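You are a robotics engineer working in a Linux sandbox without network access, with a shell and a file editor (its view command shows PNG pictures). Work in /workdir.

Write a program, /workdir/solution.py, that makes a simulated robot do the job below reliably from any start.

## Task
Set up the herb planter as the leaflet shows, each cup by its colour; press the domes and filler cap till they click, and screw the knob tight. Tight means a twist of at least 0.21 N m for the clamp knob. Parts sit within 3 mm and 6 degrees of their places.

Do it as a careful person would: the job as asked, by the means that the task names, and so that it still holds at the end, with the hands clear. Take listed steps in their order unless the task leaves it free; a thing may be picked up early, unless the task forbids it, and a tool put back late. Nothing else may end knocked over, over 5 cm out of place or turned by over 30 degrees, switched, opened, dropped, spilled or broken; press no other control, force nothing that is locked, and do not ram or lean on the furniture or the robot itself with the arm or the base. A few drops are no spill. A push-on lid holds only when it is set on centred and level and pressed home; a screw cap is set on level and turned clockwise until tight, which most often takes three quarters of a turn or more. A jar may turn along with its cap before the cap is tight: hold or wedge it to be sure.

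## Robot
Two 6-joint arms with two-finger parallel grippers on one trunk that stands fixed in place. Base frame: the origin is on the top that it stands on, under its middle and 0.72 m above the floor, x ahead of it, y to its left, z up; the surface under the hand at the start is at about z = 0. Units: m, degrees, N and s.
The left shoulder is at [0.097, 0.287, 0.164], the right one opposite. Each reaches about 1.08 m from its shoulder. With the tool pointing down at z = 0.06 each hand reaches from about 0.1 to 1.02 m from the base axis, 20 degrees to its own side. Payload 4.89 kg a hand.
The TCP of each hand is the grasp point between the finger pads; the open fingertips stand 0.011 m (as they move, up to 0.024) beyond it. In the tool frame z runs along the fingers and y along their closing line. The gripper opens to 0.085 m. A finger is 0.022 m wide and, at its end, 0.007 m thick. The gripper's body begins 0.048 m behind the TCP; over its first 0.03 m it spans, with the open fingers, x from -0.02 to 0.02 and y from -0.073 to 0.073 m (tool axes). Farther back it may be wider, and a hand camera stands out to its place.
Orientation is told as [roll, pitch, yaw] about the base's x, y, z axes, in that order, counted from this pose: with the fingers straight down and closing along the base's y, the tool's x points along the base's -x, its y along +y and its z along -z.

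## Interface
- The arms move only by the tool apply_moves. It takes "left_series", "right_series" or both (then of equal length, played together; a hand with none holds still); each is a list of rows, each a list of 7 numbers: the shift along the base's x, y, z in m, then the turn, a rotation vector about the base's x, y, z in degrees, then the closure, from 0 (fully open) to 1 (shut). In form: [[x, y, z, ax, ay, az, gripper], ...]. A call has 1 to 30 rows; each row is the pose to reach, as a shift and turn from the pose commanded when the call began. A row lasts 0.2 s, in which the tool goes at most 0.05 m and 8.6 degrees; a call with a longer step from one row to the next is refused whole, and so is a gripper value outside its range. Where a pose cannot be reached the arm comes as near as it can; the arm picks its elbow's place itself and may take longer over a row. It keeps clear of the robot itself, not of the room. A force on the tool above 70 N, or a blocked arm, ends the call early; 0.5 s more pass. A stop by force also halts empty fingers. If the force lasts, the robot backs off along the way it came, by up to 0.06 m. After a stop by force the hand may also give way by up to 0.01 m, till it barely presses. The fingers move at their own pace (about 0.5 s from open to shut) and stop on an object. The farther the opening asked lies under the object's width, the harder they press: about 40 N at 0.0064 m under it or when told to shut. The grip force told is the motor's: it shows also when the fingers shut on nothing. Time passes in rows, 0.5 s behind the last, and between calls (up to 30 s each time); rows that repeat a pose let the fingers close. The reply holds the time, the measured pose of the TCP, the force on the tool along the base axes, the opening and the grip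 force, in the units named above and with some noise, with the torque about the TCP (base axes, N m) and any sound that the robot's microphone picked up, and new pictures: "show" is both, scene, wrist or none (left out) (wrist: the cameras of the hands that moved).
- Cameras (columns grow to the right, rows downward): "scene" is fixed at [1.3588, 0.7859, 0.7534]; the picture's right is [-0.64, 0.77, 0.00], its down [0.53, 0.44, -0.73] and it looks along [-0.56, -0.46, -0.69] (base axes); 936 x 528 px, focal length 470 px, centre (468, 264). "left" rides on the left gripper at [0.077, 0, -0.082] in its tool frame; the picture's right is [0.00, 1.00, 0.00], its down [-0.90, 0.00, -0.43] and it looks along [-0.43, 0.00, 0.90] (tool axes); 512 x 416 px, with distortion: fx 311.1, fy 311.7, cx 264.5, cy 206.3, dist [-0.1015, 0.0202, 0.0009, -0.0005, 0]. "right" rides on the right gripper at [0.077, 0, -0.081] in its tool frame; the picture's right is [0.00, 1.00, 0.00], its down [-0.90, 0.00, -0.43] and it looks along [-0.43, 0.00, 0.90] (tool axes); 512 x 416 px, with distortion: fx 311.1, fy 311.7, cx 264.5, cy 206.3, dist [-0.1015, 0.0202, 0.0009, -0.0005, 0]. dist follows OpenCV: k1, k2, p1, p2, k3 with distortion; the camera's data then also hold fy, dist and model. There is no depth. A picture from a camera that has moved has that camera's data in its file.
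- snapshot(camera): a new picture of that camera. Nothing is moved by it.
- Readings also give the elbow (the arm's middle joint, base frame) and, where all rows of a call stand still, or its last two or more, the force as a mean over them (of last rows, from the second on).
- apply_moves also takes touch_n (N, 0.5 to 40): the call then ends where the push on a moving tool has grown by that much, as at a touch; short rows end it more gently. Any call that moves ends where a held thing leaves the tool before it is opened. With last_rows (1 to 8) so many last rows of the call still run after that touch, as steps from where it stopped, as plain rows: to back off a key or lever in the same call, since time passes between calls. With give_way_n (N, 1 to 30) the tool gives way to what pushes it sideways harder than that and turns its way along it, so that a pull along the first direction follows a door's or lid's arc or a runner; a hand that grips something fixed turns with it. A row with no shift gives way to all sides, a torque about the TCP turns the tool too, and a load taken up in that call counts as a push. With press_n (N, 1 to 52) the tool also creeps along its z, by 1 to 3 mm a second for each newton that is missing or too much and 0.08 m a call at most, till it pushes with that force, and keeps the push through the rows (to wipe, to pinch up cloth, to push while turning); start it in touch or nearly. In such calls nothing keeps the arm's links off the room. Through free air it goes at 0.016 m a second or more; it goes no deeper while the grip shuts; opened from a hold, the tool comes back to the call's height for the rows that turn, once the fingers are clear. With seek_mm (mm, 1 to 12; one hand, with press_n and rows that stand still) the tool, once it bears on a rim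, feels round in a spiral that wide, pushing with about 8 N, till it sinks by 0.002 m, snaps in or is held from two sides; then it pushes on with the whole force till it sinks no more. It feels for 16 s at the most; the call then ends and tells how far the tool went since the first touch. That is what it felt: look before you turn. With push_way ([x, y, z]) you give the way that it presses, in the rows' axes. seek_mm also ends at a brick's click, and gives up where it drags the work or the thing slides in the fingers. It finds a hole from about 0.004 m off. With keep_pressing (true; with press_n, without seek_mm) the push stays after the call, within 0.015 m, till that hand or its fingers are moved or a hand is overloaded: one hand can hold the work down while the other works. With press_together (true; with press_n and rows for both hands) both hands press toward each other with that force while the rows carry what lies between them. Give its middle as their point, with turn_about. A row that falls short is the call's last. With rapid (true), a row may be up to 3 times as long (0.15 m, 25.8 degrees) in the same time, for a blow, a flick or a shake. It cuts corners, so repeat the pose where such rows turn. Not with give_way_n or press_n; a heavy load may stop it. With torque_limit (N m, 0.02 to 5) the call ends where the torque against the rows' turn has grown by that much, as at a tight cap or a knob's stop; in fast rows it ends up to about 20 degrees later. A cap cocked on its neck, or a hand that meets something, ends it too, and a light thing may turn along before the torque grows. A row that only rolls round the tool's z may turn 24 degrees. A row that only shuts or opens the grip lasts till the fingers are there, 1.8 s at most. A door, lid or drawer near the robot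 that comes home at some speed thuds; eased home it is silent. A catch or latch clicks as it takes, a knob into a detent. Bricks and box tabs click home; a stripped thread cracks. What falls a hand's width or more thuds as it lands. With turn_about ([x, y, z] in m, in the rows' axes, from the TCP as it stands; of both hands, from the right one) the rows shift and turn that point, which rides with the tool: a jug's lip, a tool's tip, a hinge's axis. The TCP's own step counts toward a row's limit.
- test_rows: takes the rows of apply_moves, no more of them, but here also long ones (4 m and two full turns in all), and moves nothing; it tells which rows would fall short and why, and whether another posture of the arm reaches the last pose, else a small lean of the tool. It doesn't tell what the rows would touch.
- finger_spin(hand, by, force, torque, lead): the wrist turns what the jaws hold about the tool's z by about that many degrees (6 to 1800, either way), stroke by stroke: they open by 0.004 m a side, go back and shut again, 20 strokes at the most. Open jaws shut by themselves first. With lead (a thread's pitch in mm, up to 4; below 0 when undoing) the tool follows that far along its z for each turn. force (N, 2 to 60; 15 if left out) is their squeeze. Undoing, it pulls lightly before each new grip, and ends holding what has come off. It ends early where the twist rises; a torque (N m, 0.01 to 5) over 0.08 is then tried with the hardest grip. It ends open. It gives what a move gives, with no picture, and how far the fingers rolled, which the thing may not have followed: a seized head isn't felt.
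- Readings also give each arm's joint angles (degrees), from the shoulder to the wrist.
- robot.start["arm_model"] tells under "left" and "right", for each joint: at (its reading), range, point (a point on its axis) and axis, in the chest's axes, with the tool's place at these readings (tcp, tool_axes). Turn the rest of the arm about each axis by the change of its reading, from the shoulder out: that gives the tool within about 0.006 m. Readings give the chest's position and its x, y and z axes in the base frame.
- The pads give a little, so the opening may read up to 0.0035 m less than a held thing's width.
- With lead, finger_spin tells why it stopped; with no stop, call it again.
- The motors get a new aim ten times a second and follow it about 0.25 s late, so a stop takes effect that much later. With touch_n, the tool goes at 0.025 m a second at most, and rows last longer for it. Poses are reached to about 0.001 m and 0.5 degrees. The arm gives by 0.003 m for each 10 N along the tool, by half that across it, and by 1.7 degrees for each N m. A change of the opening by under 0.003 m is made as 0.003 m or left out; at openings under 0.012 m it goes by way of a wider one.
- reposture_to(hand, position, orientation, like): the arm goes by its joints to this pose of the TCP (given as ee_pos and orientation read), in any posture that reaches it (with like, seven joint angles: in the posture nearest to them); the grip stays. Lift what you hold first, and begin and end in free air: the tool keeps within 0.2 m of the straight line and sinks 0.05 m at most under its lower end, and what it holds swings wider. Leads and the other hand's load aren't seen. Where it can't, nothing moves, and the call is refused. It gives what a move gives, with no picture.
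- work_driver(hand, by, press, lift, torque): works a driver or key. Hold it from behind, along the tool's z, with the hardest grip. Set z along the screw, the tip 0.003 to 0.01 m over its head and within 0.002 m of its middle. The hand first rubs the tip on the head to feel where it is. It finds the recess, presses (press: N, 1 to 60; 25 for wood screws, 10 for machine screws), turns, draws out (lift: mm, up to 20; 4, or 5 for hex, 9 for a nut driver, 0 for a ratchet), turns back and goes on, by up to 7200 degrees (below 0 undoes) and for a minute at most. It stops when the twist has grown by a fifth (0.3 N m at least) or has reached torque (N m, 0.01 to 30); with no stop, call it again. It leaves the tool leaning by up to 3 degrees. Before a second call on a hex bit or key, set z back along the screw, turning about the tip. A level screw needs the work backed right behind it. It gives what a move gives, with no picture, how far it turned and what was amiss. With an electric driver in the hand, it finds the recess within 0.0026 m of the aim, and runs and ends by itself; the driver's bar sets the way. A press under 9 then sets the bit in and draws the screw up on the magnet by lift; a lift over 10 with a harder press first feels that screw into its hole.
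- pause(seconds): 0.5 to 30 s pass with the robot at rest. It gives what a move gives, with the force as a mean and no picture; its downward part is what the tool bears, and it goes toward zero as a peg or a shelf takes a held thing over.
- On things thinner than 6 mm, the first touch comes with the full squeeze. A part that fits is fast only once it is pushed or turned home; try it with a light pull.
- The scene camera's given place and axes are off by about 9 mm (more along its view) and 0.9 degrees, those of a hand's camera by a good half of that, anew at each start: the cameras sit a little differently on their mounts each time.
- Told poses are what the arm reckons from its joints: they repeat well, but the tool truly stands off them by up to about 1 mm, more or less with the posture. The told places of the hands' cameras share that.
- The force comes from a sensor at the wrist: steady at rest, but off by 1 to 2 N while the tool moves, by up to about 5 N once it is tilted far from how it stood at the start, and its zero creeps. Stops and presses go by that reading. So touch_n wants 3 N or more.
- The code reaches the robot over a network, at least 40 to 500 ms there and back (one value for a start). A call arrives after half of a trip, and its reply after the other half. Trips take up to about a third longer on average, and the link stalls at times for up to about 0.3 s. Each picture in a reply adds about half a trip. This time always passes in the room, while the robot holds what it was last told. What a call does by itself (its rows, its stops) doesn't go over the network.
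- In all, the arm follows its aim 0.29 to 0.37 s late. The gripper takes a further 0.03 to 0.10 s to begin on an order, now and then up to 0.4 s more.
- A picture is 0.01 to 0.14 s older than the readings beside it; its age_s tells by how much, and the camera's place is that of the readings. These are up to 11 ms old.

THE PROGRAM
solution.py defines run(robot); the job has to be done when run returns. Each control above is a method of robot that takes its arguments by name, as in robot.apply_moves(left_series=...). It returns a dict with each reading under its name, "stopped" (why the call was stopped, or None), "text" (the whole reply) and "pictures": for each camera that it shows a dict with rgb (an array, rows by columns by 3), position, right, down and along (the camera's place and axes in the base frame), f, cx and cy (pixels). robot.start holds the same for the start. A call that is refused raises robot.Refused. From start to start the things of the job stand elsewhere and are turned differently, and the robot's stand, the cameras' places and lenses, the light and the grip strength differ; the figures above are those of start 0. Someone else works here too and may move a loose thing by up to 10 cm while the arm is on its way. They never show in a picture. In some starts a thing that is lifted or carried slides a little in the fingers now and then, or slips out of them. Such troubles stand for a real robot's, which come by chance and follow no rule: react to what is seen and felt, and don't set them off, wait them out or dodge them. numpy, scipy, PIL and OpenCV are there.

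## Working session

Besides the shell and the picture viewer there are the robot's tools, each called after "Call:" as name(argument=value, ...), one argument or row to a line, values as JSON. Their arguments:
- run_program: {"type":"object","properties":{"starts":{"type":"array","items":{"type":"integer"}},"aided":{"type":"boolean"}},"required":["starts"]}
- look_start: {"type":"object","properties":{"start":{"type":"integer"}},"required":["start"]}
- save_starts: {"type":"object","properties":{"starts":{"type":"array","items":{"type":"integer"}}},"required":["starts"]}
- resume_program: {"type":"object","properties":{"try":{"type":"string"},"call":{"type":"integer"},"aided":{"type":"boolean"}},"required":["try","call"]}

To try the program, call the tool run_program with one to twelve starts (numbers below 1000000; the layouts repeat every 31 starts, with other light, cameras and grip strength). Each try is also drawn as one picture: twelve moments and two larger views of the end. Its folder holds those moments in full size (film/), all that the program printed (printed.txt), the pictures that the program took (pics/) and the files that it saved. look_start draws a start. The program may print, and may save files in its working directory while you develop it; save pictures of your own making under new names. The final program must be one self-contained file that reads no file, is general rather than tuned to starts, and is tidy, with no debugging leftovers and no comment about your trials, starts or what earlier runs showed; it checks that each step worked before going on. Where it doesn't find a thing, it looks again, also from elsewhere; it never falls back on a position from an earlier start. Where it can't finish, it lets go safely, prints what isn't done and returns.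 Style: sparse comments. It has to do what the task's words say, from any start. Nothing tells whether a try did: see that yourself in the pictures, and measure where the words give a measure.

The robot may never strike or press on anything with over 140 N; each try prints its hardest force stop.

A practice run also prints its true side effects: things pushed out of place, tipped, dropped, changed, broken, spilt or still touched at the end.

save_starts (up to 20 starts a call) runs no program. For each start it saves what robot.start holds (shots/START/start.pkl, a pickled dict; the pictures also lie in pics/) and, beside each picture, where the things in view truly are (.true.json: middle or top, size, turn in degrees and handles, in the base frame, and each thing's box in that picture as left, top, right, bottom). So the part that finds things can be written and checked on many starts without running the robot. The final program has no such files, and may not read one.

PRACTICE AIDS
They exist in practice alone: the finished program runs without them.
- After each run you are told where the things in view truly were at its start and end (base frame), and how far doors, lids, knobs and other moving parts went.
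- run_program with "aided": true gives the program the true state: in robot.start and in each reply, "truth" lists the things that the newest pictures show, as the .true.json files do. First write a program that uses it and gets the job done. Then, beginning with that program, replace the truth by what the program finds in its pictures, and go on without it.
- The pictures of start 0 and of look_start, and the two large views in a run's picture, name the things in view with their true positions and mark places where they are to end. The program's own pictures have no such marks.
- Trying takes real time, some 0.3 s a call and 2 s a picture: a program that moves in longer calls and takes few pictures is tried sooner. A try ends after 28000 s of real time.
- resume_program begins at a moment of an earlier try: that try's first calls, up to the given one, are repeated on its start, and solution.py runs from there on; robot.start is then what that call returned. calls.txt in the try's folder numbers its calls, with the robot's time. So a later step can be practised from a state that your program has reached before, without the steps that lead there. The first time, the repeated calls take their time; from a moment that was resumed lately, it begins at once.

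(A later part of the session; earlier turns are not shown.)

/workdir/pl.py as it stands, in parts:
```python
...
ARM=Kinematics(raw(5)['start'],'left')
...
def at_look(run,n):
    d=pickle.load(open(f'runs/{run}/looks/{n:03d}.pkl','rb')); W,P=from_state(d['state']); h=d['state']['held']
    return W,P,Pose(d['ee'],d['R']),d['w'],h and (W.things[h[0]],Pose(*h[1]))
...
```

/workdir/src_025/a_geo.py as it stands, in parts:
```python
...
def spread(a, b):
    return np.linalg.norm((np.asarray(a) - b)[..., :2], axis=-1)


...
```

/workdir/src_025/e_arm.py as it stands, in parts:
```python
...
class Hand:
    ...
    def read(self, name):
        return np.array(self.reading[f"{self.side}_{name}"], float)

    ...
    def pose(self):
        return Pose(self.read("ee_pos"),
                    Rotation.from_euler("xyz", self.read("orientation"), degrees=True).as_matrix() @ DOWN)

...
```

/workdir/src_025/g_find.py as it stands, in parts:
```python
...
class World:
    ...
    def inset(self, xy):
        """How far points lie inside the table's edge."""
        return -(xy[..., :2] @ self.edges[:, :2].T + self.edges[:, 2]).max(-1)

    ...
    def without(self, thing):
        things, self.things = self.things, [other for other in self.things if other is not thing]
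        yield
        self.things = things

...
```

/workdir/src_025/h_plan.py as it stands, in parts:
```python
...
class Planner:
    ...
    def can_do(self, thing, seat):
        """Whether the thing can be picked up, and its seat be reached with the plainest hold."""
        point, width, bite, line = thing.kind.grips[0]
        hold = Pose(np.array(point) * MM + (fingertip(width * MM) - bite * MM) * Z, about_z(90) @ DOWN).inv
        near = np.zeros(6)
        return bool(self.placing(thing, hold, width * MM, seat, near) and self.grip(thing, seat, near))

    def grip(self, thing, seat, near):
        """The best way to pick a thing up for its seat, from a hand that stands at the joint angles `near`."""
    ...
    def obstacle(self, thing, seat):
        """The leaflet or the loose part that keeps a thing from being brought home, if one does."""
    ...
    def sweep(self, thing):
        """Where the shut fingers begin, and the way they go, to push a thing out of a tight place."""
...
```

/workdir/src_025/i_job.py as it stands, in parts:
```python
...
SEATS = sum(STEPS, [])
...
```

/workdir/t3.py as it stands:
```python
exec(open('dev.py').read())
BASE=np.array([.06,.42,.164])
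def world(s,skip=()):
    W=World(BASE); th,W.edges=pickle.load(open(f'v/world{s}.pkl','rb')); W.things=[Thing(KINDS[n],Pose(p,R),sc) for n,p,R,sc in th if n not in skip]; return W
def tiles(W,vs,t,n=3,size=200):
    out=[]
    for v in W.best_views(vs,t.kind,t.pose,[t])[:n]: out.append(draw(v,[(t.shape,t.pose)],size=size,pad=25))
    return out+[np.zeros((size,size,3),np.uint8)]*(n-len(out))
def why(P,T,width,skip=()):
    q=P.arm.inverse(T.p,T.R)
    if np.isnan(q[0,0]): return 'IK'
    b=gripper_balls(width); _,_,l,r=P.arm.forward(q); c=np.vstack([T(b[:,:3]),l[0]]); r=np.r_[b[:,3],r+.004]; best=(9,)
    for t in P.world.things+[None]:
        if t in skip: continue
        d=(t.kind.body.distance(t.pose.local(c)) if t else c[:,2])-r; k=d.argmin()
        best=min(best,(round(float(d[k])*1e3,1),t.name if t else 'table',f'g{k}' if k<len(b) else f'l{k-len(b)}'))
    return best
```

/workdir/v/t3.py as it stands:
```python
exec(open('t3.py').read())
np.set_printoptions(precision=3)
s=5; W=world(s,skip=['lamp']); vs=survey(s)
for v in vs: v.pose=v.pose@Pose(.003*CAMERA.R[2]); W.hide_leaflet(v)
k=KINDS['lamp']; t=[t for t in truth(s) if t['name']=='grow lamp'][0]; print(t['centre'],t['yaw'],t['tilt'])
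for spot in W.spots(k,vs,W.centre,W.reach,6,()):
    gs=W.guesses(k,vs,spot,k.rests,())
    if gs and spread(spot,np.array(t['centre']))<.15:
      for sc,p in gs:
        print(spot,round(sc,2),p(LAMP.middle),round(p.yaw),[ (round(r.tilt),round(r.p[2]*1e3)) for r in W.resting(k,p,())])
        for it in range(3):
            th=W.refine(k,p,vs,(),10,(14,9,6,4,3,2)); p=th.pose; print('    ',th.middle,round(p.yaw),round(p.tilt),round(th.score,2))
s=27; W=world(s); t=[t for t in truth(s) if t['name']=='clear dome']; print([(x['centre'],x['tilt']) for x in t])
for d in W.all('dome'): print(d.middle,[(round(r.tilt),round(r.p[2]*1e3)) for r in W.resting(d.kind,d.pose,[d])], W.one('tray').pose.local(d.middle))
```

```bash
cd /workdir && cat pl.py && cat src/h_plan.py
```

```text
exec(open('t3.py').read())
import time
np.set_printoptions(precision=0,suppress=True)
ARM=Kinematics(raw(5)['start'],'left')
def from_state(st):
    W=World(BASE); W.edges=st['edges']
    for n,p,R,sc,home in st['things']:
        t=Thing(SEATED_DECK if n=='deck' and home else KINDS[n],Pose(p,turn(turn_of(R))),sc); t.home=home; W.things.append(t)
    return W,Planner(W,ARM)
def at_look(run,n):
    d=pickle.load(open(f'runs/{run}/looks/{n:03d}.pkl','rb')); W,P=from_state(d['state']); h=d['state']['held']
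    return W,P,Pose(d['ee'],d['R']),d['w'],h and (W.things[h[0]],Pose(*h[1]))
def why(P,T,width,skip=()):
    q=P.arm.inverse(T.p,T.R)
    if np.isnan(q[0,0]): return 'IK'
    b=gripper_balls(width); _,_,l,r=P.arm.forward(q); c=np.vstack([T(b[:,:3]),l[0]]); r=np.r_[b[:,3],r+.004]; out=[]
    for t in P.world.things+[None]:
        if t in skip: continue
        d=(t.kind.body.distance(t.pose.local(c)) if t else c[:,2])-r; k=d.argmin()
        out.append((round(float(d[k])*1e3,1),t.name if t else 'table',f'g{k}' if k<len(b) else f'l{k-len(b)}'))
    return sorted(out)[:3],q[0]


# ---------------------------------------------------------------- planning

HOVER, LIFT, SWEEP, FAR = 0.08, 0.045, 0.06, 0.05
PILLARS = Shape([lathe((70, 0), (70, 900), x=0, y=0)], step=900)


class Seat:
    """Where a part belongs, in the frame of the thing that takes it (lengths in mm).

    depth: how far it goes in; pitch: the most that the tool may lean on it; drop: how early it may be let go;
    clicks: it has to be pressed home; peek: from where over the rim it is aimed; feel: the push to seek it with."""

    def __init__(self, part, host, place, depth, pitch=0, drop=0, clicks=False, peek=(0, 0, 25), feel=0):
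        self.part, self.host, self.place, self.pitch, self.clicks, self.feel = part, host, place, pitch, clicks, feel
        self.depth, self.drop, self.peek = depth * MM, drop * MM, np.array(peek) * MM


class Grip:
    """A tool pose on a thing, its width there and the opening to come with; direct: it can go to its seat so held."""

    def __init__(self, tool, point, width, opening, seat, direct, cost):
        self.tool, self.point, self.width, self.opening = tool, point, width, opening
        self.seat, self.direct, self.cost, self.hover = seat, direct, cost, tool @ Pose(-HOVER * Z)


def can_rest(kind, rest, p, R, width):
    """Whether tool poses, given in a thing's frame, can set it on the table in a resting attitude."""
    balls, ups = gripper_balls(width + 0.012), rest[2] @ kind.spins
    up = ups[np.argmin(R[:, :, 2] @ ups.T, 1)]
    rise = np.einsum("ni,nij->nj", up, R)
    lowest = np.sum(p * up, 1) + (rise @ balls[:, :3].T - balls[:, 3]).min(1) - (up @ kind.shape.corners.T).min(1)
    return (degrees_of(-rise[:, 2]) < 62) & (lowest > -0.001)


@functools.cache
def holds(kind):
    """Ways to hold a thing, in its frame: places, axes, grip points, widths, regrips to right it, and costs."""
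    rows = []
    for point, width, bite, line in kind.grips:
        lines = circle(1000, 0, n=48) if line is None else np.array([line, -line])
        pitches = np.arange(-180, 180, 7.5)
        y = np.repeat(lines, len(pitches), 0)
        z = turn(y * np.tile(pitches, len(lines))[:, None]) @ (X if y[0, 2] else -Z)
        x, ones = np.cross(y, z), np.ones(len(y))
        R = np.stack([x, y, z], -1)
        blind = x[:, :2] @ point[:2] > 1  # The camera would be on the far side from the seat.
        for slide, depth, cost in ((0, bite, 0), (0, 3.5, 5), (5, 4, 8), (-5, 4, 8), (7, 2.5, 25), (-7, 2.5, 25)):
            p = (point + slide * x + depth * z) * MM - fingertip(width * MM) * z
            regrips = [np.where(can_rest(kind, rest, p, R, width * MM), kind.regrips(rest), 4) for rest in kind.rests]
            rows.append((p, R, np.outer(ones, point) * MM, ones * width * MM, np.min(regrips, 0),
                         cost + 30 * blind + 40 * (point != kind.grips[0][0])))
    return [np.concatenate(column) for column in zip(*rows)]


def stack(poses):
    return np.array([pose.p for pose in poses]), np.array([pose.R for pose in poses])


def degrees_of(cosine):
    return np.degrees(np.arccos(np.clip(cosine, -1, 1)))


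class Planner:
    def __init__(self, world, arm):
        self.world, self.arm = world, arm
        self.blocked, self.leaflet_margin = [], 0
        self.own_base = Shape([lathe((85, 0), (85, 240), x=arm.base[0] / MM, y=arm.base[1] / MM)], step=900)

    def gaps(self, centres, radii, skip=(), extra=()):
        """For each row of balls, the least gap to the table and the things, up to FAR."""
        radii = np.broadcast_to(radii, centres.shape[:-1])
        gap = np.minimum(centres[..., 2] - radii, FAR)
        bodies = [(t.kind.body, t.pose) for t in self.world.things if t not in skip]
        for body, pose in bodies + [(shape, Pose()) for shape in extra]:
            local = pose.local(centres)
            outside = np.maximum(np.abs(local - body.middle) - np.ptp(body.corners, axis=0) / 2, 0)
            bound = np.sqrt(np.sum(outside ** 2, -1))
            bound = np.where(bound > 0, bound, -1) - radii
            near = bound < gap
            if near.any():
                gap[near] = np.minimum(gap[near], np.maximum(bound[near], body.distance(local[near]) - radii[near]))
        return gap.min(-1)

    def room(self, p, R, width, skip=(), held=None):
        """The gap that arm, gripper and load keep in each of these tool poses; -1 where it is out of reach."""
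        p, R = np.reshape(p, (-1, 3)), np.reshape(R, (-1, 3, 3))
        joints = self.arm.inverse(p, R)
        room, good = np.full(len(p), -1.0), np.flatnonzero(~np.isnan(joints[:, 0]))
        balls, leaflets = gripper_balls(width), self.world.all("leaflet")
        others = [thing for thing in self.world.things if thing not in leaflets]
        if held:
            thing, hold = held
            skip = [*skip, thing]
            balls = np.vstack([balls, np.c_[hold(thing.shape.outline), np.zeros(len(thing.shape.outline))]])
        for rows in np.array_split(good, len(good) // 250 + 1) if len(good) else ():
            centres = np.einsum("nij,mj->nmi", R[rows], balls[:, :3]) + p[rows, None]
            _, _, links, radii = self.arm.forward(joints[rows])
            room[rows] = np.min([self.gaps(centres, balls[:, 3], skip, (PILLARS, self.own_base)),
                                 self.gaps(links, radii + 0.004, leaflets + ([held[0]] if held else [])),
                                 self.gaps(links, radii + self.leaflet_margin, others)], 0)
            for leaflet in leaflets:  # A wrist under its overhang couldn't be lifted out.
                gaps = UNDER_LEAFLET.distance(leaflet.pose.local(links[:, WRIST])) - radii[WRIST] - self.leaflet_margin
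                room[rows] = np.minimum(room[rows], gaps.min(1))
        for blocked in self.blocked:
            room[good] = np.minimum(room[good], (np.abs(joints[good] - blocked)[:, :5].max(1) - 2) / 300)
        return room

    def room_along(self, p, R, ways, width, skip=()):
        """The least gap over shifted copies of tool poses."""
        return np.min([self.room(p + way, R, width, skip) for way in ways], 0)

    def aloft(self, bearing, radius, spin=0, lean=0):
        """A tool pose high over the table."""
        place = self.arm.base * [1, 1, 0] + about_z(bearing) @ [radius, 0, 0.34 if radius < 0.7 else 0.31]
        return Pose(place, about_z(bearing + spin) @ turn([0, -lean, 0]) @ DOWN)

    def goal(self, seat):
        """The pose of a part on its seat, also while what takes it isn't in place yet."""
        host = self.world.one(seat.host)
        if seat.host == "tank" or host and host.home:
            return host.pose @ seat.place
        return self.goal(next(other for other in SEATS if other.part == seat.host)) @ seat.place

    def placing(self, thing, hold, width, seat, near, margin=0.001):
        """The best tool pose that puts a held thing on its seat, if there is one."""
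        goal = self.goal(seat)
        p, R = stack([goal @ Pose(R=spin) @ hold.inv for spin in thing.kind.spins])
        ways = [Z * (seat.drop + rise) for rise in (0.003, seat.depth, seat.depth + HOVER)]
        room = self.room_along(p, R, ways, width + 0.01, [thing])
        twist = self.arm.inverse(p, R)[:, 5]
        cost = np.abs(twist - near[5]) / 20 + np.abs(twist) / 40 - np.minimum(room, 0.012) / MM
        best = np.argmin(np.where(room > margin, cost, np.inf))
        return Pose(p[best], R[best]) if room[best] > margin else None

    def can_do(self, thing, seat):
        """Whether the thing can be picked up, and its seat be reached with the plainest hold."""
        point, width, bite, line = thing.kind.grips[0]
        hold = Pose(np.array(point) * MM + (fingertip(width * MM) - bite * MM) * Z, about_z(90) @ DOWN).inv
        near = np.zeros(6)
        return bool(self.placing(thing, hold, width * MM, seat, near) and self.grip(thing, seat, near))

    def grip(self, thing, seat, near):
        """The best way to pick a thing up for its seat, from a hand that stands at the joint angles `near`."""
        pose = thing.kind.plain(thing.pose)
        p, R, points, widths, regrips, cost = holds(thing.kind)
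        pitch = degrees_of(-R[:, 2, 2])
        p, R = pose(p), pose.R @ R
        tilt, roll = degrees_of(-R[:, 2, 2]), np.abs(90 - degrees_of(R[:, 2, 1]))
        joints = self.arm.inverse(p, R)
        stages = (pitch > seat.pitch + 1) * regrips
        cost = (cost + 100 * stages + 0.3 * tilt + np.maximum(tilt - 45, 0) + 0.8 * roll + 0.5 * pitch
                + np.abs(joints[:, 5] - near[5]) / 15 + np.maximum(np.abs(joints[:, 5]) - 150, 0) / 3
                + np.maximum(30 - joints[:, 2], 0))
        cost += 15 * sum((np.abs(R[:, :, 1] @ missed[:, 1]) > 0.9) & (R[:, :, 2] @ missed[:, 2] > 0.95)
                         for missed in thing.missed) ** 3
        cost -= 3 * (np.sum(R * self.arm.forward(near)[1], (1, 2)) > 2.97)  # Of equal grips, the hand keeps its own.
        order = np.flatnonzero((tilt < 76) & ~np.isnan(cost))
        order = order[np.argsort(cost[order])]
        best = (np.inf, None)
        for batch in np.array_split(order, len(order) // 80 + 1):
            if not len(batch) or cost[batch[0]] > best[0]:
                break
            options = []
            for width, spare in [(width, spare) for width in np.unique(widths[batch]) for spare in (0.016, 0.008)]:
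                rows, room = self.approachable(thing, p, R, batch[widths[batch] == width], width, width + spare)
                costs = cost[rows] + 8 * (spare < 0.01) + 2 * np.maximum(0.008 - room, 0) / MM
                options += zip(costs, rows, [width + spare] * len(rows))
            for total, k, opening in sorted(options):
                if total >= best[0]:
                    break
                tool = Pose(p[k], R[k])
                direct = not stages[k] and self.placing(thing, tool.inv @ pose, widths[k], seat, joints[k]) is not None
                total += 100 * (not stages[k] and not direct)
                if total < best[0]:
                    best = total, Grip(tool, pose(points[k]), widths[k], opening, seat, direct, total)
        return best[1]

    def approachable(self, thing, p, R, rows, width, opening):
        """Those rows of tool poses that the open hand can come to and the shut hand can lift from."""
        room = np.full(len(rows), FAR)
        for back, rise, size in ((0, 0, width), (0, 0, opening), (0.025, 0, opening), (0.05, 0, opening),
                                 (HOVER, 0, opening), (0, LIFT, width)):
            room = np.minimum(room, self.room(p[rows] - back * R[rows, :, 2] + rise * Z, R[rows], size, [thing]))
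            rows, room = rows[room > 0.001], room[room > 0.001]
        balls = gripper_balls(opening)
        centres = thing.pose.local(np.einsum("nij,mj->nmi", R[rows], balls[:, :3]) + p[rows, None])
        keep = (thing.shape.distance(centres) - balls[:, 3]).min(1, initial=1) > 0.001
        return rows[keep], room[keep]

    @contextlib.contextmanager
    def foreseeing(self, seat):
        """Lets the post and the lamp stand where they will by the time of a seat's step."""
        world, things = self.world, self.world.things
        world.things = things + [Thing(KINDS[s.part], self.goal(s)) for s in SEATS[-3:SEATS.index(seat)]
                                 if not any(thing.home for thing in world.all(s.part))]
        yield
        world.things = things

    def handy(self, seat):
        """Whether a part will be easy to take when its step has come."""
        thing = self.world.one(seat.part)
        if not (thing and thing.score):
            return False
        with self.foreseeing(seat):
            grip = self.grip(thing, seat, np.zeros(6))
        return bool(grip and grip.direct and (seat.part == "lamp" or spread(thing.middle, self.arm.base) < 0.82))

    def resting_places(self, thing, hold, width, here, near, rest):
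        """Tool poses that set a held thing down on free ground in a resting attitude."""
        world, kind = self.world, thing.kind
        xy = grid(world.centre, 0.5, 0.025).reshape(-1, 2)
        reach, size = spread(xy, self.arm.base[:2]), 0.03 + kind.shape.size / 2
        xy = xy[(world.inset(xy) > size + 0.02) & (reach > 0.42) & (reach < 0.8)]
        ground = world.ground(xy, 0.02, [thing])
        rim = world.ground(xy[:, None] + circle(size / MM, 0, n=8)[:, :2], 0.02, [thing])
        balls = with_height(xy, ground)[:, None] + np.outer([size + 0.001, size + 0.06], Z)
        gaps = self.gaps(balls, np.array([size, size + 0.03]), [thing])
        cost = spread(xy, here.p[:2]) + 2 * np.abs(spread(xy, self.arm.base[:2]) - 0.68)
        cost += 20 * ground
        cost[(gaps < 0) | (rim != ground[:, None]).any(1)] = np.inf
        turns = np.array([about_z(yaw) @ rest @ spin for spin in kind.spins
                          for yaw in (range(0, 360, 30) if kind.period or abs(rest[2, 2]) < 0.9 else [0])])
        tools = turns @ hold.R.T
        tilt = degrees_of(-tools[:, 2, 2])
        turns, tilt = turns[tilt < tilt.min() + 8], tilt[tilt < tilt.min() + 8]
        sides = itertools.cycle(about_z(side)[:2, :2] for side in (0, 75, -75))
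        while np.isfinite(cost.min()) and tilt.min() < 70:
            k = cost.argmin()
            cost[spread(xy, xy[k]) < 0.04] = np.inf
            p, R = stack([kind.lying(turned, *xy[k], ground[k]) @ hold.inv for turned in turns])
            room = self.room_along(p, R, [0.003 * Z, HOVER * Z, -HOVER * R[:, :, 2]], width + 0.012, [thing])
            outward = turns[:, :2, 2] @ next(sides) @ unit(xy[k] - self.arm.base[:2])
            swing = np.abs(self.arm.inverse(p, R)[:, 5] - near[5])
            poor = np.where(room > 0, tilt + 20 * outward + swing / 15 - np.minimum(room, 0.01) / MM, np.inf)
            if np.isfinite(poor.min()):
                yield Pose(p[poor.argmin()], R[poor.argmin()])

    def resting_place(self, thing, hold, width, here, near, seat):
        """Of the nearest resting places, one where the thing can be taken best for its seat."""
        kind, kept, options = thing.kind, thing.pose, []
        rests = sorted(kind.rests, key=lambda rest: kind.regrips(rest)
                       - 3 * can_rest(kind, rest, *stack([hold.inv.shifted(MM * rest[2])]), width)[0])
        places = (tool for rest in rests for tool in self.resting_places(thing, hold, width, here, near, rest))
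        for tool in itertools.islice(places, 20):
            if not self.route(here, tool.shifted(LIFT * Z), width, (thing, hold), near):
                continue
            thing.pose = tool @ hold
            with self.foreseeing(seat):
                grip = self.grip(thing, seat, self.arm.inverse(tool.p, tool.R)[0])
            options.append((grip.cost + 3 * len(options) if grip else np.inf, len(options), tool))
            if min(options)[0] < 3 * len(options) + (20 if thing.pose.tilt < 30 else 10 + 70 * kind.regrips(rests[0])):
                break
        thing.pose = kept
        note("resting", [round(float(o[0])) if o[0] < 1e9 else None for o in options])  # dev
        return min(options)[2] if options else None

    def viewpoint(self, point, distance, width, near, eyes=(), held=None):
        """A tool pose near the joint angles `near` from which the camera sees a point from a new side."""
        bearing = heading(point - self.arm.base)
        R = np.array([about_z(bearing) @ turn([0, -lean, 0]) @ about_z(spin) @ DOWN
                      for lean in (0, 15, 30, 45, -15) for spin in range(0, 360, 20)])
        eye = point - distance * R @ CAMERA.axis
        p = eye - R @ CAMERA.p
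        room = self.room(p, R, width, held=held)
        cost = np.abs(self.arm.inverse(p, R) - near).max(1) + degrees_of((eye - point)[:, 2] / distance)
        cost += 2 * np.maximum(0.04 - room, 0) / MM
        cost += 300 * (self.gaps(np.linspace(point + 0.16 * (eye - point), eye, 25, axis=1), 0.0) < 0.004)
        for other in eyes:
            cost += 8 * np.maximum(25 - degrees_of((eye - point) @ unit(other - point) / distance), 0)
        best = np.argmin(np.where(room > 0.012, cost, np.inf))
        return Pose(p[best], R[best]) if room[best] > 0.012 else None

    def leaflet_grip(self, leaflet, goal):
        """The most central pinch of the leaflet's top edge, in its frame, that can carry it to a goal."""
        down, start = -unit(LEAFLET_TOP), leaflet.pose
        across, grips, costs = np.cross(down, X), [], []
        for shift, lean, spin in itertools.product(range(-160, 161, 40), range(-60, 61, 15), (0, 180)):
            R = turn(lean * across) @ np.c_[X, across, down] @ about_z(spin)
            grips.append(Pose(LEAFLET_TOP + shift * MM * X + 0.012 * (down - R[:, 2]), R))
            costs.append(abs(shift) + abs(lean))
        room, twists = FAR, []
        for pose in (goal, start):
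            leaflet.pose = pose
            p, R = stack([pose @ grip for grip in grips])
            room = np.minimum(room, self.room_along(p, R, [0 * Z, -LIFT * R[:, :, 2]], 0.035))
            twists.append(self.arm.inverse(p, R)[:, 5])
        costs += 20 * np.maximum(0.006 - room, 0) / MM
        costs[(room < -0.002) | (np.ptp(twists, axis=0) > 90)] = np.inf
        return grips[costs.argmin()] if np.isfinite(costs.min()) else None

    def leaflet_fits(self, leaflet, pose):
        """Whether the leaflet would stand on the table there, touching nothing."""
        points = pose(LEAFLET.points)
        others = [t for t in self.world.things if t is not leaflet]
        gaps = [t.shape.distance(t.pose.local(points)).min() for t in others]
        gaps += [LEAFLET.distance(pose.local(t.pose(t.shape.outline))).min() for t in others]
        gaps += [shape.distance(points).min() - 0.02 for shape in (PILLARS, self.own_base)]
        return min(gaps) > 0.002 and self.world.inset(pose([0, 0.09, 0])) > 0

    def leaflet_goals(self, leaflet, jobs):
        """Places for the leaflet that free some of these parts: first those that free the most, then the nearest."""
        start, barred, goals = leaflet.pose, [job for job in jobs if not self.can_do(*job)], []
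        with self.world.without(leaflet):
            barred = [job for job in barred if self.can_do(*job)]
        for way in [far * unit(d) for far in (0.02, 0.05, 0.08, 0.11, 0.14, 0.18) for d in (Y, Y + X, Y - X, X)]:
            leaflet.pose, goal = start @ Pose(way), start @ Pose(way + 0.02 * unit(way))
            if self.leaflet_fits(leaflet, goal):
                goals.append((-sum(self.can_do(*job) for job in barred), len(goals), goal))
        leaflet.pose = start
        note("leaflet_goals", [t.name for t, _ in barred], [(g[0], start.local(g[2].p) / MM) for g in sorted(goals)[:3]])  # dev
        return [goal for freed, _, goal in sorted(goals) if freed]

    def obstacle(self, thing, seat):
        """The leaflet or the loose part that keeps a thing from being brought home, if one does."""
        if self.can_do(thing, seat):
            return None
        ends = [thing.middle, self.goal(seat).p]
        near = [t for t in self.world.loose() if t is not thing and spread(ends, t.middle).min() < 0.2]
        for suspect in near + self.world.all("leaflet"):
            with self.world.without(suspect):
                if self.can_do(thing, seat):
                    return suspect
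        return None

    def sweep(self, thing):
        """Where the shut fingers begin, and the way they go, to push a thing out of a tight place."""
        points, options = thing.pose(thing.shape.points), []
        R = np.array([turn(lean) @ about_z(spin) @ DOWN for spin in range(0, 360, 30)
                      for lean in np.vstack([0 * X, circle(20, 0, n=8), circle(40, 0, n=12)]) / MM])
        tilt = degrees_of(-R[:, 2, 2])
        for ahead in circle(1000, 0, n=24):
            way = SWEEP * ahead
            passed = points + np.linspace(0.1, 1, 6)[:, None, None] * way + 0.009 * Z
            if self.gaps(passed, 0.0, [thing]).min() < -0.001 or self.world.inset(thing.middle + way) < 0.07:
                continue
            behind = thing.middle + (((points - thing.middle) @ ahead).min() - 0.016) * ahead
            p = with_height(behind[:2], points[:, 2].min() + 0.01) - fingertip(0) * R[:, :, 2]
            room = np.minimum(self.room_along(p, R, [-back * R[:, :, 2] for back in (0, HOVER / 2, HOVER)], 0),
                              self.room_along(p, R, [way / 2, way, way - LIFT * R[:, :, 2]], 0, [thing]))
            freedom = self.gaps((thing.middle + way + 0.04 * Z)[None], 0.0, [thing])
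            outward = ahead @ unit(thing.middle - self.world.one("tank").middle)
            worth = np.where(room > 0.001, (freedom + room.clip(0, 0.006)) / MM + 20 * outward - tilt / 8, -np.inf)
            options.append((worth.max(), len(options), Pose(p[worth.argmax()], R[worth.argmax()]), way))
        return max(options)[2:] if options and np.isfinite(max(options)[0]) else None

    def route(self, start, goal, width, held, joints):
        """A path to the goal, if need be by way of a place high over the table."""
        poses = self.path(start, goal, width, held, joints)
        for bearing, radius in ((0, 0.7), (-15, 0.65), (-35, 0.55), (10, 0.7)):
            if poses is None:
                via = self.aloft(bearing, radius, wrap(start.toward(goal, 0.5).yaw - 180 - bearing).clip(-150, 150))
                legs = [self.path(*leg, width, held, joints) for leg in ((start, via), (via, goal))]
                poses = legs[0] + legs[1] if all(legs) else None
                note("via", bearing, poses is not None)  # dev
        return poses

    def path(self, start, goal, width, held, joints):
        """Poses from start to goal: the joints' own way, each pose raised as far as the things need."""
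        ends = self.arm.inverse(*stack([start, goal]))
        if np.isnan(ends[0, 0]):
            ends[0] = joints
        if np.isnan(ends).any():
            return None
        p, R, _, _ = self.arm.forward(np.linspace(*ends, 60))
        turns = Rotation.from_matrix(R[1:] @ R[:-1].swapaxes(1, 2)).magnitude()
        way = np.r_[0, np.cumsum(np.maximum(spread(p[1:], p[:-1]) / 0.025, turns / 0.13) + 1e-6)]
        shares = np.interp(np.linspace(0, way[-1], int(way[-1]) + 2), way, np.linspace(0, 1, 60))
        p, R, _, _ = self.arm.forward(ends[0] + np.outer(shares, ends[1] - ends[0]))
        levels = np.unique(np.r_[np.arange(0.06, 0.47, 0.02), start.p[2], goal.p[2]])
        places = with_height(np.repeat(p[:, None, :2], len(levels), 1), levels)
        room = self.room(places, np.repeat(R, len(levels), 0), width, held=held).reshape(len(p), -1)
        wanted = np.clip(held[0].shape.corners[:, 2].max() / 4 + 0.02, 0.03, FAR) if held else FAR
        toll = 1 + (10 * levels if held else 0) + (np.maximum(wanted - room, 0) / 0.005) ** 2
        first, last = np.searchsorted(levels, [start.p[2], goal.p[2]])
        toll[room < 0.002] *= 3
        toll[room < np.clip(min(room[0, first], room[-1, last]) - 0.001, -0.008, 0.002)] = np.inf
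        for column, level in ((0, first), (-1, last)):
            if room[column, level] > -1:
                tight = np.isinf(toll[column]) & (room[column] > -1) & (np.abs(levels - levels[level] - 0.02) < 0.021)
                toll[column, tight] = 600
        sideways = 100 * np.maximum(0.0125 - room, 0) / MM  # A step between two tight poses may cut a corner.
        cells = cheapest(toll, sideways, levels, (0, first), (len(p) - 1, last))
        return cells and [Pose(places[cell], R[cell[0]]) for cell in cells[1:-1]] + [goal]


def cheapest(toll, sideways, levels, start, goal):
    """The cheapest way through a table of columns and levels."""
    queue, came = [(0.0, start, None)], {}
    while queue:
        total, cell, before = heapq.heappop(queue)
        if cell in came:
            continue
        came[cell] = before
        if cell == goal:
            cells = [cell]
            while came[cells[-1]]:
                cells.append(came[cells[-1]])
            return cells[::-1]
        for across, up in ((1, 0), (1, 1), (1, -1), (0, 1), (0, -1)):
            column, level = cell[0] + across, cell[1] + up
            if column < len(toll) and 0 <= level < len(levels) and np.isfinite(toll[column, level]):
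                length = np.hypot(across, (levels[level] - levels[cell[1]]) / 0.02)
                cost = length * toll[column, level] + across * (sideways[cell] + sideways[column, level])
                heapq.heappush(queue, (total + cost, (column, level), cell))
    return None
```

```bash
cd /workdir && cat > v/b1.py <<'EOF'
exec(open('pl.py').read())
W,P,T,w,held=at_look('025_start347',356)
for t in W.things:
    if not t.home or t.name=='tank': print(t.name,t.pose.p*1e3,round(t.pose.yaw),round(t.pose.tilt),round(t.score,2))
d=[t for t in W.things if t.name=='dome' and not t.home][0]
print('base',ARM.base*1e3,'reach',spread(d.middle,ARM.base))
print('grip',P.grip(d,SEATS[13],np.zeros(6)))
print('cando',P.can_do(d,SEATS[13]),'obst',P.obstacle(d,SEATS[13]))
print('sweep',P.sweep(d))
for t in W.things:
    if t is d: continue
    with W.without(t):
        try:
            g=P.grip(d,SEATS[13],np.zeros(6))
        except Exception as e: g=None
    if g: print('without',t.name,g.cost)
print('inset',W.inset(d.middle))
EOF
python v/b1.py; python lk.py 1 2 025_start347:356; ls runs/025_start347 | head -40
```

```text
tank [583. 327.   0.] 35 0 0.87
tray [891. 473.   0.] 45 0 0.86
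leaflet [490. 485.   0.] 44 0 0.77
stand [455.  24.   0.] 46 0 0.62
lamp [459.  -8.   7.] 46 0 0.67
post [535.  69.   8.] 46 0 0.72
stick [784. 296.   4.] 88 84 0.88
cap [681. 620.  -0.] 0 0 0.87
knob [896. 671.   5.] -1 16 0.87
dome [1139.  548.    0.] -180 0 0.71
base [ 60. 420. 164.] reach 1.0870450535702494
grip None
cando False obst None
sweep None
inset 0.0451092986884043
calls.txt
film
film.png
log.txt
looks
pics
printed.txt
solution.py
state0.pkl
state1.pkl
state10.pkl
state11.pkl
state12.pkl
state13.pkl
state2.pkl
state3.pkl
state4.pkl
state5.pkl
state6.pkl
state7.pkl
state8.pkl
state9.pkl
```

View /workdir/runs/025_start347/film.png

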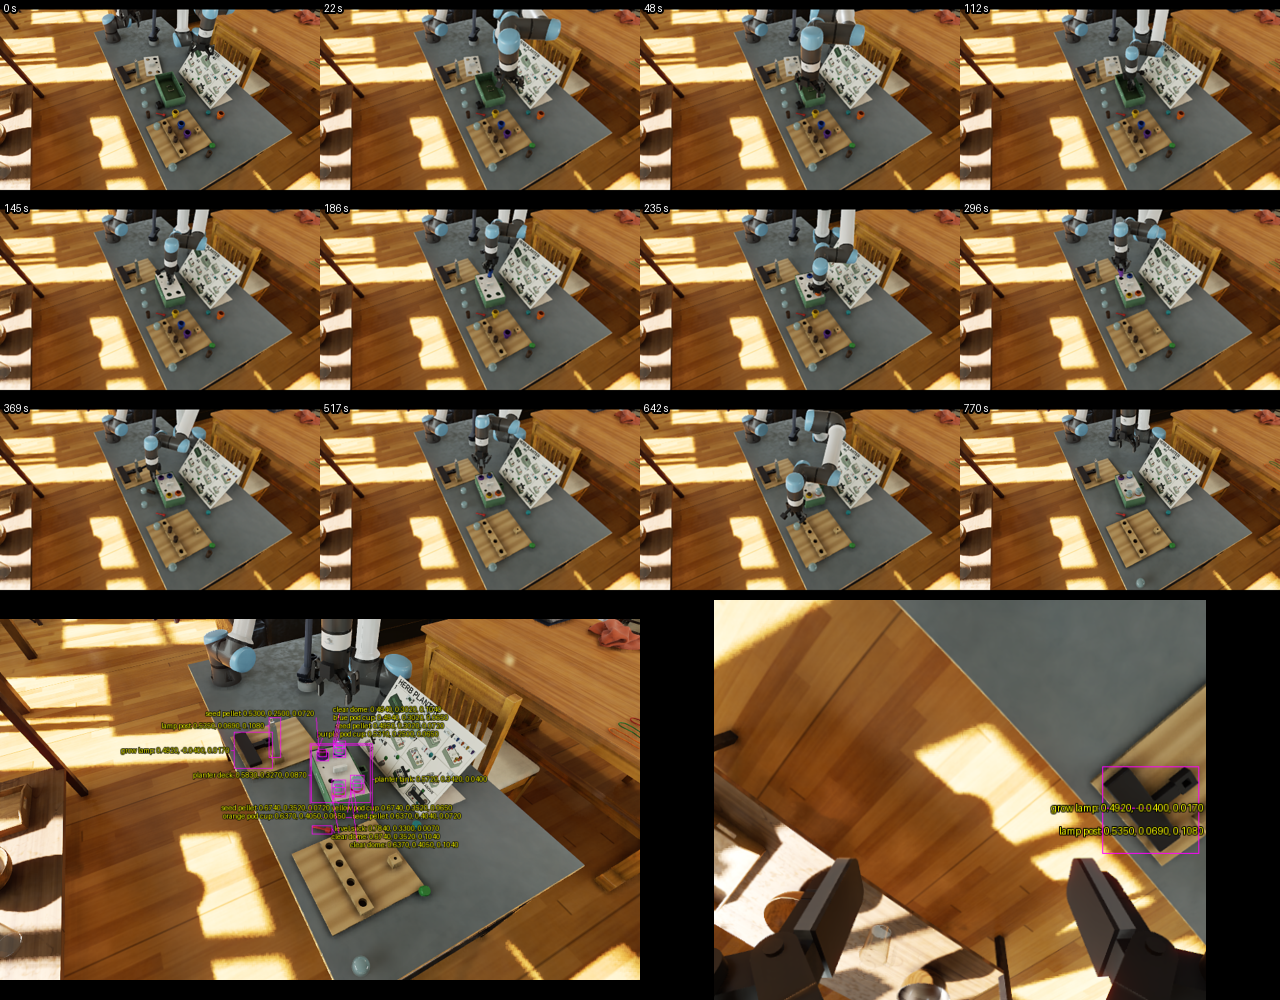

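```bash
cd /workdir && cat src/e_arm.py
```

```text
# ---------------------------------------------------------------- arm and gripper

FULL_OPENING = 0.0853
WRIST = slice(33, 46)  # Among the balls that cover the links.
CAMERA = Pose([0.0772, -0.0008, -0.0818], np.array([[0, 1, 0], [-0.9027, 0, -0.4302], [-0.4302, 0, 0.9027]]).T)


def fingertip(width):
    """How far the fingertips stand beyond the TCP."""
    return np.interp(width, [0.02, 0.034, 0.047, 0.06, 0.072, 0.085], [24, 23.1, 21.5, 19, 15.8, 11.2]) * MM


def fingers(width):
    """What the hand's own camera sees of the gripper."""
    half, tip, solids = width / 2 / MM, fingertip(width) / MM - 1.5, [box(-16, 16, -38, 38, -70, -52)]
    for x, inner, outer, back, front in ((11, 0, 7, 38, 0), (9, 0, 13, 45, 8), (14, 0, 22, 50, 33),
                                         (16, 0, 32, 75, 46)):
        for low, high in ((half + inner, half + outer), (-half - outer, -half - inner)):
            solids.append(box(-x, x, low, high, tip - back, tip - front))
    return Shape(solids, step=100)


def beads(a, b, radius, count):
    return [(*p, radius) for p in np.linspace(a, b, count)]


def gripper_balls(width):
    """Balls that cover the fingers, the body, the camera and the box across from it."""
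    half, tip, balls = width / 2 / MM, fingertip(width) / MM, [(0, 0, -84, 39), (80, 0, -96, 25), (50, 0, -112, 15)]
    for s in (-1, 1):
        for x in (-7.5, 0, 7.5):
            balls += beads((x, s * (half + 3.5), tip - 3.8), (x, s * (half + 3.5), tip - 31), 3.8, 5)
        balls += [(x, s * (half + y), tip - 1.5, 1.6) for x in (-9.7, 9.7) for y in (1.6, 5.5)]
        balls += beads((0, s * (half + 5), tip - 15), (0, s * (half + 5), tip - 35), 7.5, 3)
        for x in (-8, 8):
            balls.append((x, s * (half + 8), tip - 46, 11))
            balls += beads((x, s * (half + 23), tip - 50), (x, s * (57 + half / 10), -68 - half / 2), 11, 5)
        balls += beads((-44, s * 9, -88), (-44, s * 9, -110), 10, 3) + [(0, s * 32, -85, 14)]
    balls += [(*point, 10) for point in circle(29, -109, n=12) / MM] + beads((0, 0, -125), (0, 0, -150), 40, 2)
    return np.array(balls) * MM


class Kinematics:
    """Closed-form model of one arm; the right arm is the left one mirrored."""

    def __init__(self, start, side):
        model = start["arm_model"][side]
        points = np.array(model["point"] + [model["tcp"]])[[0, 1, 3, 4, 5, 6, 7]]
        self.sign = 1 if side == "left" else -1
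        self.base = points[0] + start["chest position"] if "chest position" in start else points[0] + 0.164 * Z
        self.limits = np.array(model["range"])[[0, 1, 3, 4, 5, 6]] + [[2, -2]]
        self.limits[2, 0] = 12
        self.shoulder, self.upper, self.fore, self.wrist, self.side, self.palm = 0.138, 0.425, 0.392, 0.1, 0.134, 0.242

    def plane(self, swing):
        zero = np.zeros_like(swing)
        return (np.stack([np.cos(swing), np.sin(swing), zero], -1),
                np.stack([-np.sin(swing), np.cos(swing), zero], -1) * self.sign)

    def forward(self, joints):
        """Tool places and axes, and balls that cover the links, for rows of joint angles."""
        q = np.radians(np.atleast_2d(joints))
        ahead, left = self.plane(-self.sign * q[:, 0])

        def leaning(angle):
            return np.sin(angle)[:, None] * ahead + np.cos(angle)[:, None] * Z

        pitch = q[:, 1] + q[:, 2] - q[:, 3] + np.pi / 2
        elbow = self.base + self.upper * leaning(q[:, 1])
        wrist = elbow + self.fore * leaning(q[:, 1] + q[:, 2])
        link, second = leaning(pitch), wrist - self.side * left
        z = np.sin(q[:, 4:5]) * leaning(pitch + np.pi / 2) - np.cos(q[:, 4:5]) * left
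        spin = self.sign * q[:, 5:6]
        x = -np.cos(spin) * link + np.sin(spin) * np.cross(z, link)
        third, neck = second + self.wrist * link, elbow - 0.09 * leaning(q[:, 1])
        parts = [(self.base - 0.158 * left, self.base - 0.11 * left, 0.057, 2),
                 (self.base - self.shoulder * left, neck - self.shoulder * left, 0.05, 12),
                 (neck - self.shoulder * left, elbow - self.shoulder * left, 0.069, 4),
                 (elbow - 0.15 * left, elbow - 0.02 * left, 0.06, 4), (elbow, wrist, 0.043, 11),
                 (wrist + 0.025 * left, second, 0.05, 5), (second - 0.03 * link, third, 0.05, 4),
                 (third - 0.03 * z, third + 0.02 * z, 0.05, 2), (third + 0.05 * z, third + 0.08 * z, 0.044, 2),
                 (0.82 * wrist + 0.18 * elbow + 0.02 * left, wrist + 0.025 * left, 0.05, 3), (wrist, wrist, 0.066, 1)]
        centres = np.concatenate([np.linspace(a, b, n, axis=1) for a, b, _, n in parts], 1)
        radii = np.concatenate([np.full(n, r) for _, _, r, n in parts])
        return third + self.palm * z, np.stack([x, np.cross(z, x), z], -1), centres, radii

    def inverse(self, p, R):
        """Joint angles for rows of tool places and axes; NaN where they are out of reach."""
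        p, R = np.reshape(p, (-1, 3)), np.reshape(R, (-1, 3, 3))
        z = R[:, :, 2]
        third = p - self.palm * z - self.base
        with np.errstate(invalid="ignore"):
            swing = np.arctan2(third[:, 1], third[:, 0]) + self.sign * np.arcsin(self.side / spread(third, 0))
            ahead, left = self.plane(swing)
            link = np.cross(z, left) * self.sign
            link /= np.linalg.norm(link, axis=1, keepdims=True)
            wrist = third - self.wrist * link
            out, up = np.sum(wrist * ahead, 1), wrist[:, 2]
            bend = np.arccos((out ** 2 + up ** 2 - self.upper ** 2 - self.fore ** 2) / (2 * self.upper * self.fore))
            lift = np.arctan2(out, up) - np.arctan2(self.fore * np.sin(bend), self.upper + self.fore * np.cos(bend))
            pitch = np.arctan2(np.sum(link * ahead, 1), link[:, 2])
            spin = np.arctan2(np.sum(R[:, :, 0] * np.cross(z, link), 1), -np.sum(R[:, :, 0] * link, 1))
            q = np.degrees(np.stack([-self.sign * swing, lift, bend, lift + bend - pitch + np.pi / 2,
                                     np.arccos(-np.sum(z * left, 1)), self.sign * spin], 1))
        q[:, 3] = (q[:, 3] + 76) % 360 - 76
        good = ((q >= self.limits[:, 0]) & (q <= self.limits[:, 1])).all(1) & (np.abs(q[:, 4] - 90) < 70)
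        q[~good] = np.nan
        return q


class Hand:
    def __init__(self, robot, side):
        self.robot, self.side, self.reading, self.closure = robot, side, robot.start, 0.0
        self.sounds = []
        self.arm = Kinematics(robot.start, side)

    def read(self, name):
        return np.array(self.reading[f"{self.side}_{name}"], float)

    @property
    def pose(self):
        return Pose(self.read("ee_pos"),
                    Rotation.from_euler("xyz", self.read("orientation"), degrees=True).as_matrix() @ DOWN)

    @property
    def joints(self):
        return self.read("joint angles")[[0, 1, 3, 4, 5, 6]]

    @property
    def width(self):
        return float(self.read("gripper_width"))

    @property
    def aperture(self):
        return (1 - self.closure) * FULL_OPENING

    @property
    def clicked(self):
        """Whether a click has been heard since `sounds` was cleared, and no pop after it."""
        return next((sound != "pop" for sound in self.sounds[::-1] if sound in ("snap", "click", "pop")), False)

    def holds(self, width):
        return self.width > 0.55 * width and self.read("gripper_force") > 1

    def call(self, control, **options):
        self.reading = getattr(self.robot, control)(**options)
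        self.sounds += re.findall(r"\w+", " ".join(re.findall(r"heard:(.*)", self.reading["text"])))
        return self.reading

    def follow(self, poses, **options):
        """Plays a list of closely spaced poses; returns why it was stopped, if it was."""
        origin, poses = self.pose, list(poses)
        while poses:
            rows = []
            while poses and len(rows) < 30:
                last = poses.pop(0)
                rows.append([*map(float, last.p - origin.p), *map(float, turn_of(last.R @ origin.R.T)), self.closure])
                if np.linalg.norm(rows[-1][3:6]) > 165:
                    break
            if self.call("apply_moves", **{f"{self.side}_series": rows}, show="none", **options)["stopped"]:
                return self.reading["stopped"]
            origin = last
        return None

    def aim_at(self, width):
        """Sets the opening that the fingers take with the next move."""
        self.closure = float(np.clip(1 - width / FULL_OPENING, 0, 1))

    def open_to(self, width):
        self.aim_at(width)
        self.call("apply_moves", **{f"{self.side}_series": [[0.0] * 6 + [self.closure]]}, show="none")


def between(a, b, step=0.04):
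    count = max(np.linalg.norm(b.p - a.p) / step, np.linalg.norm(turn_of(b.R @ a.R.T)) / 8, 1)
    return [a.toward(b, t) for t in np.linspace(0, 1, int(np.ceil(count)) + 1)[1:]]
```

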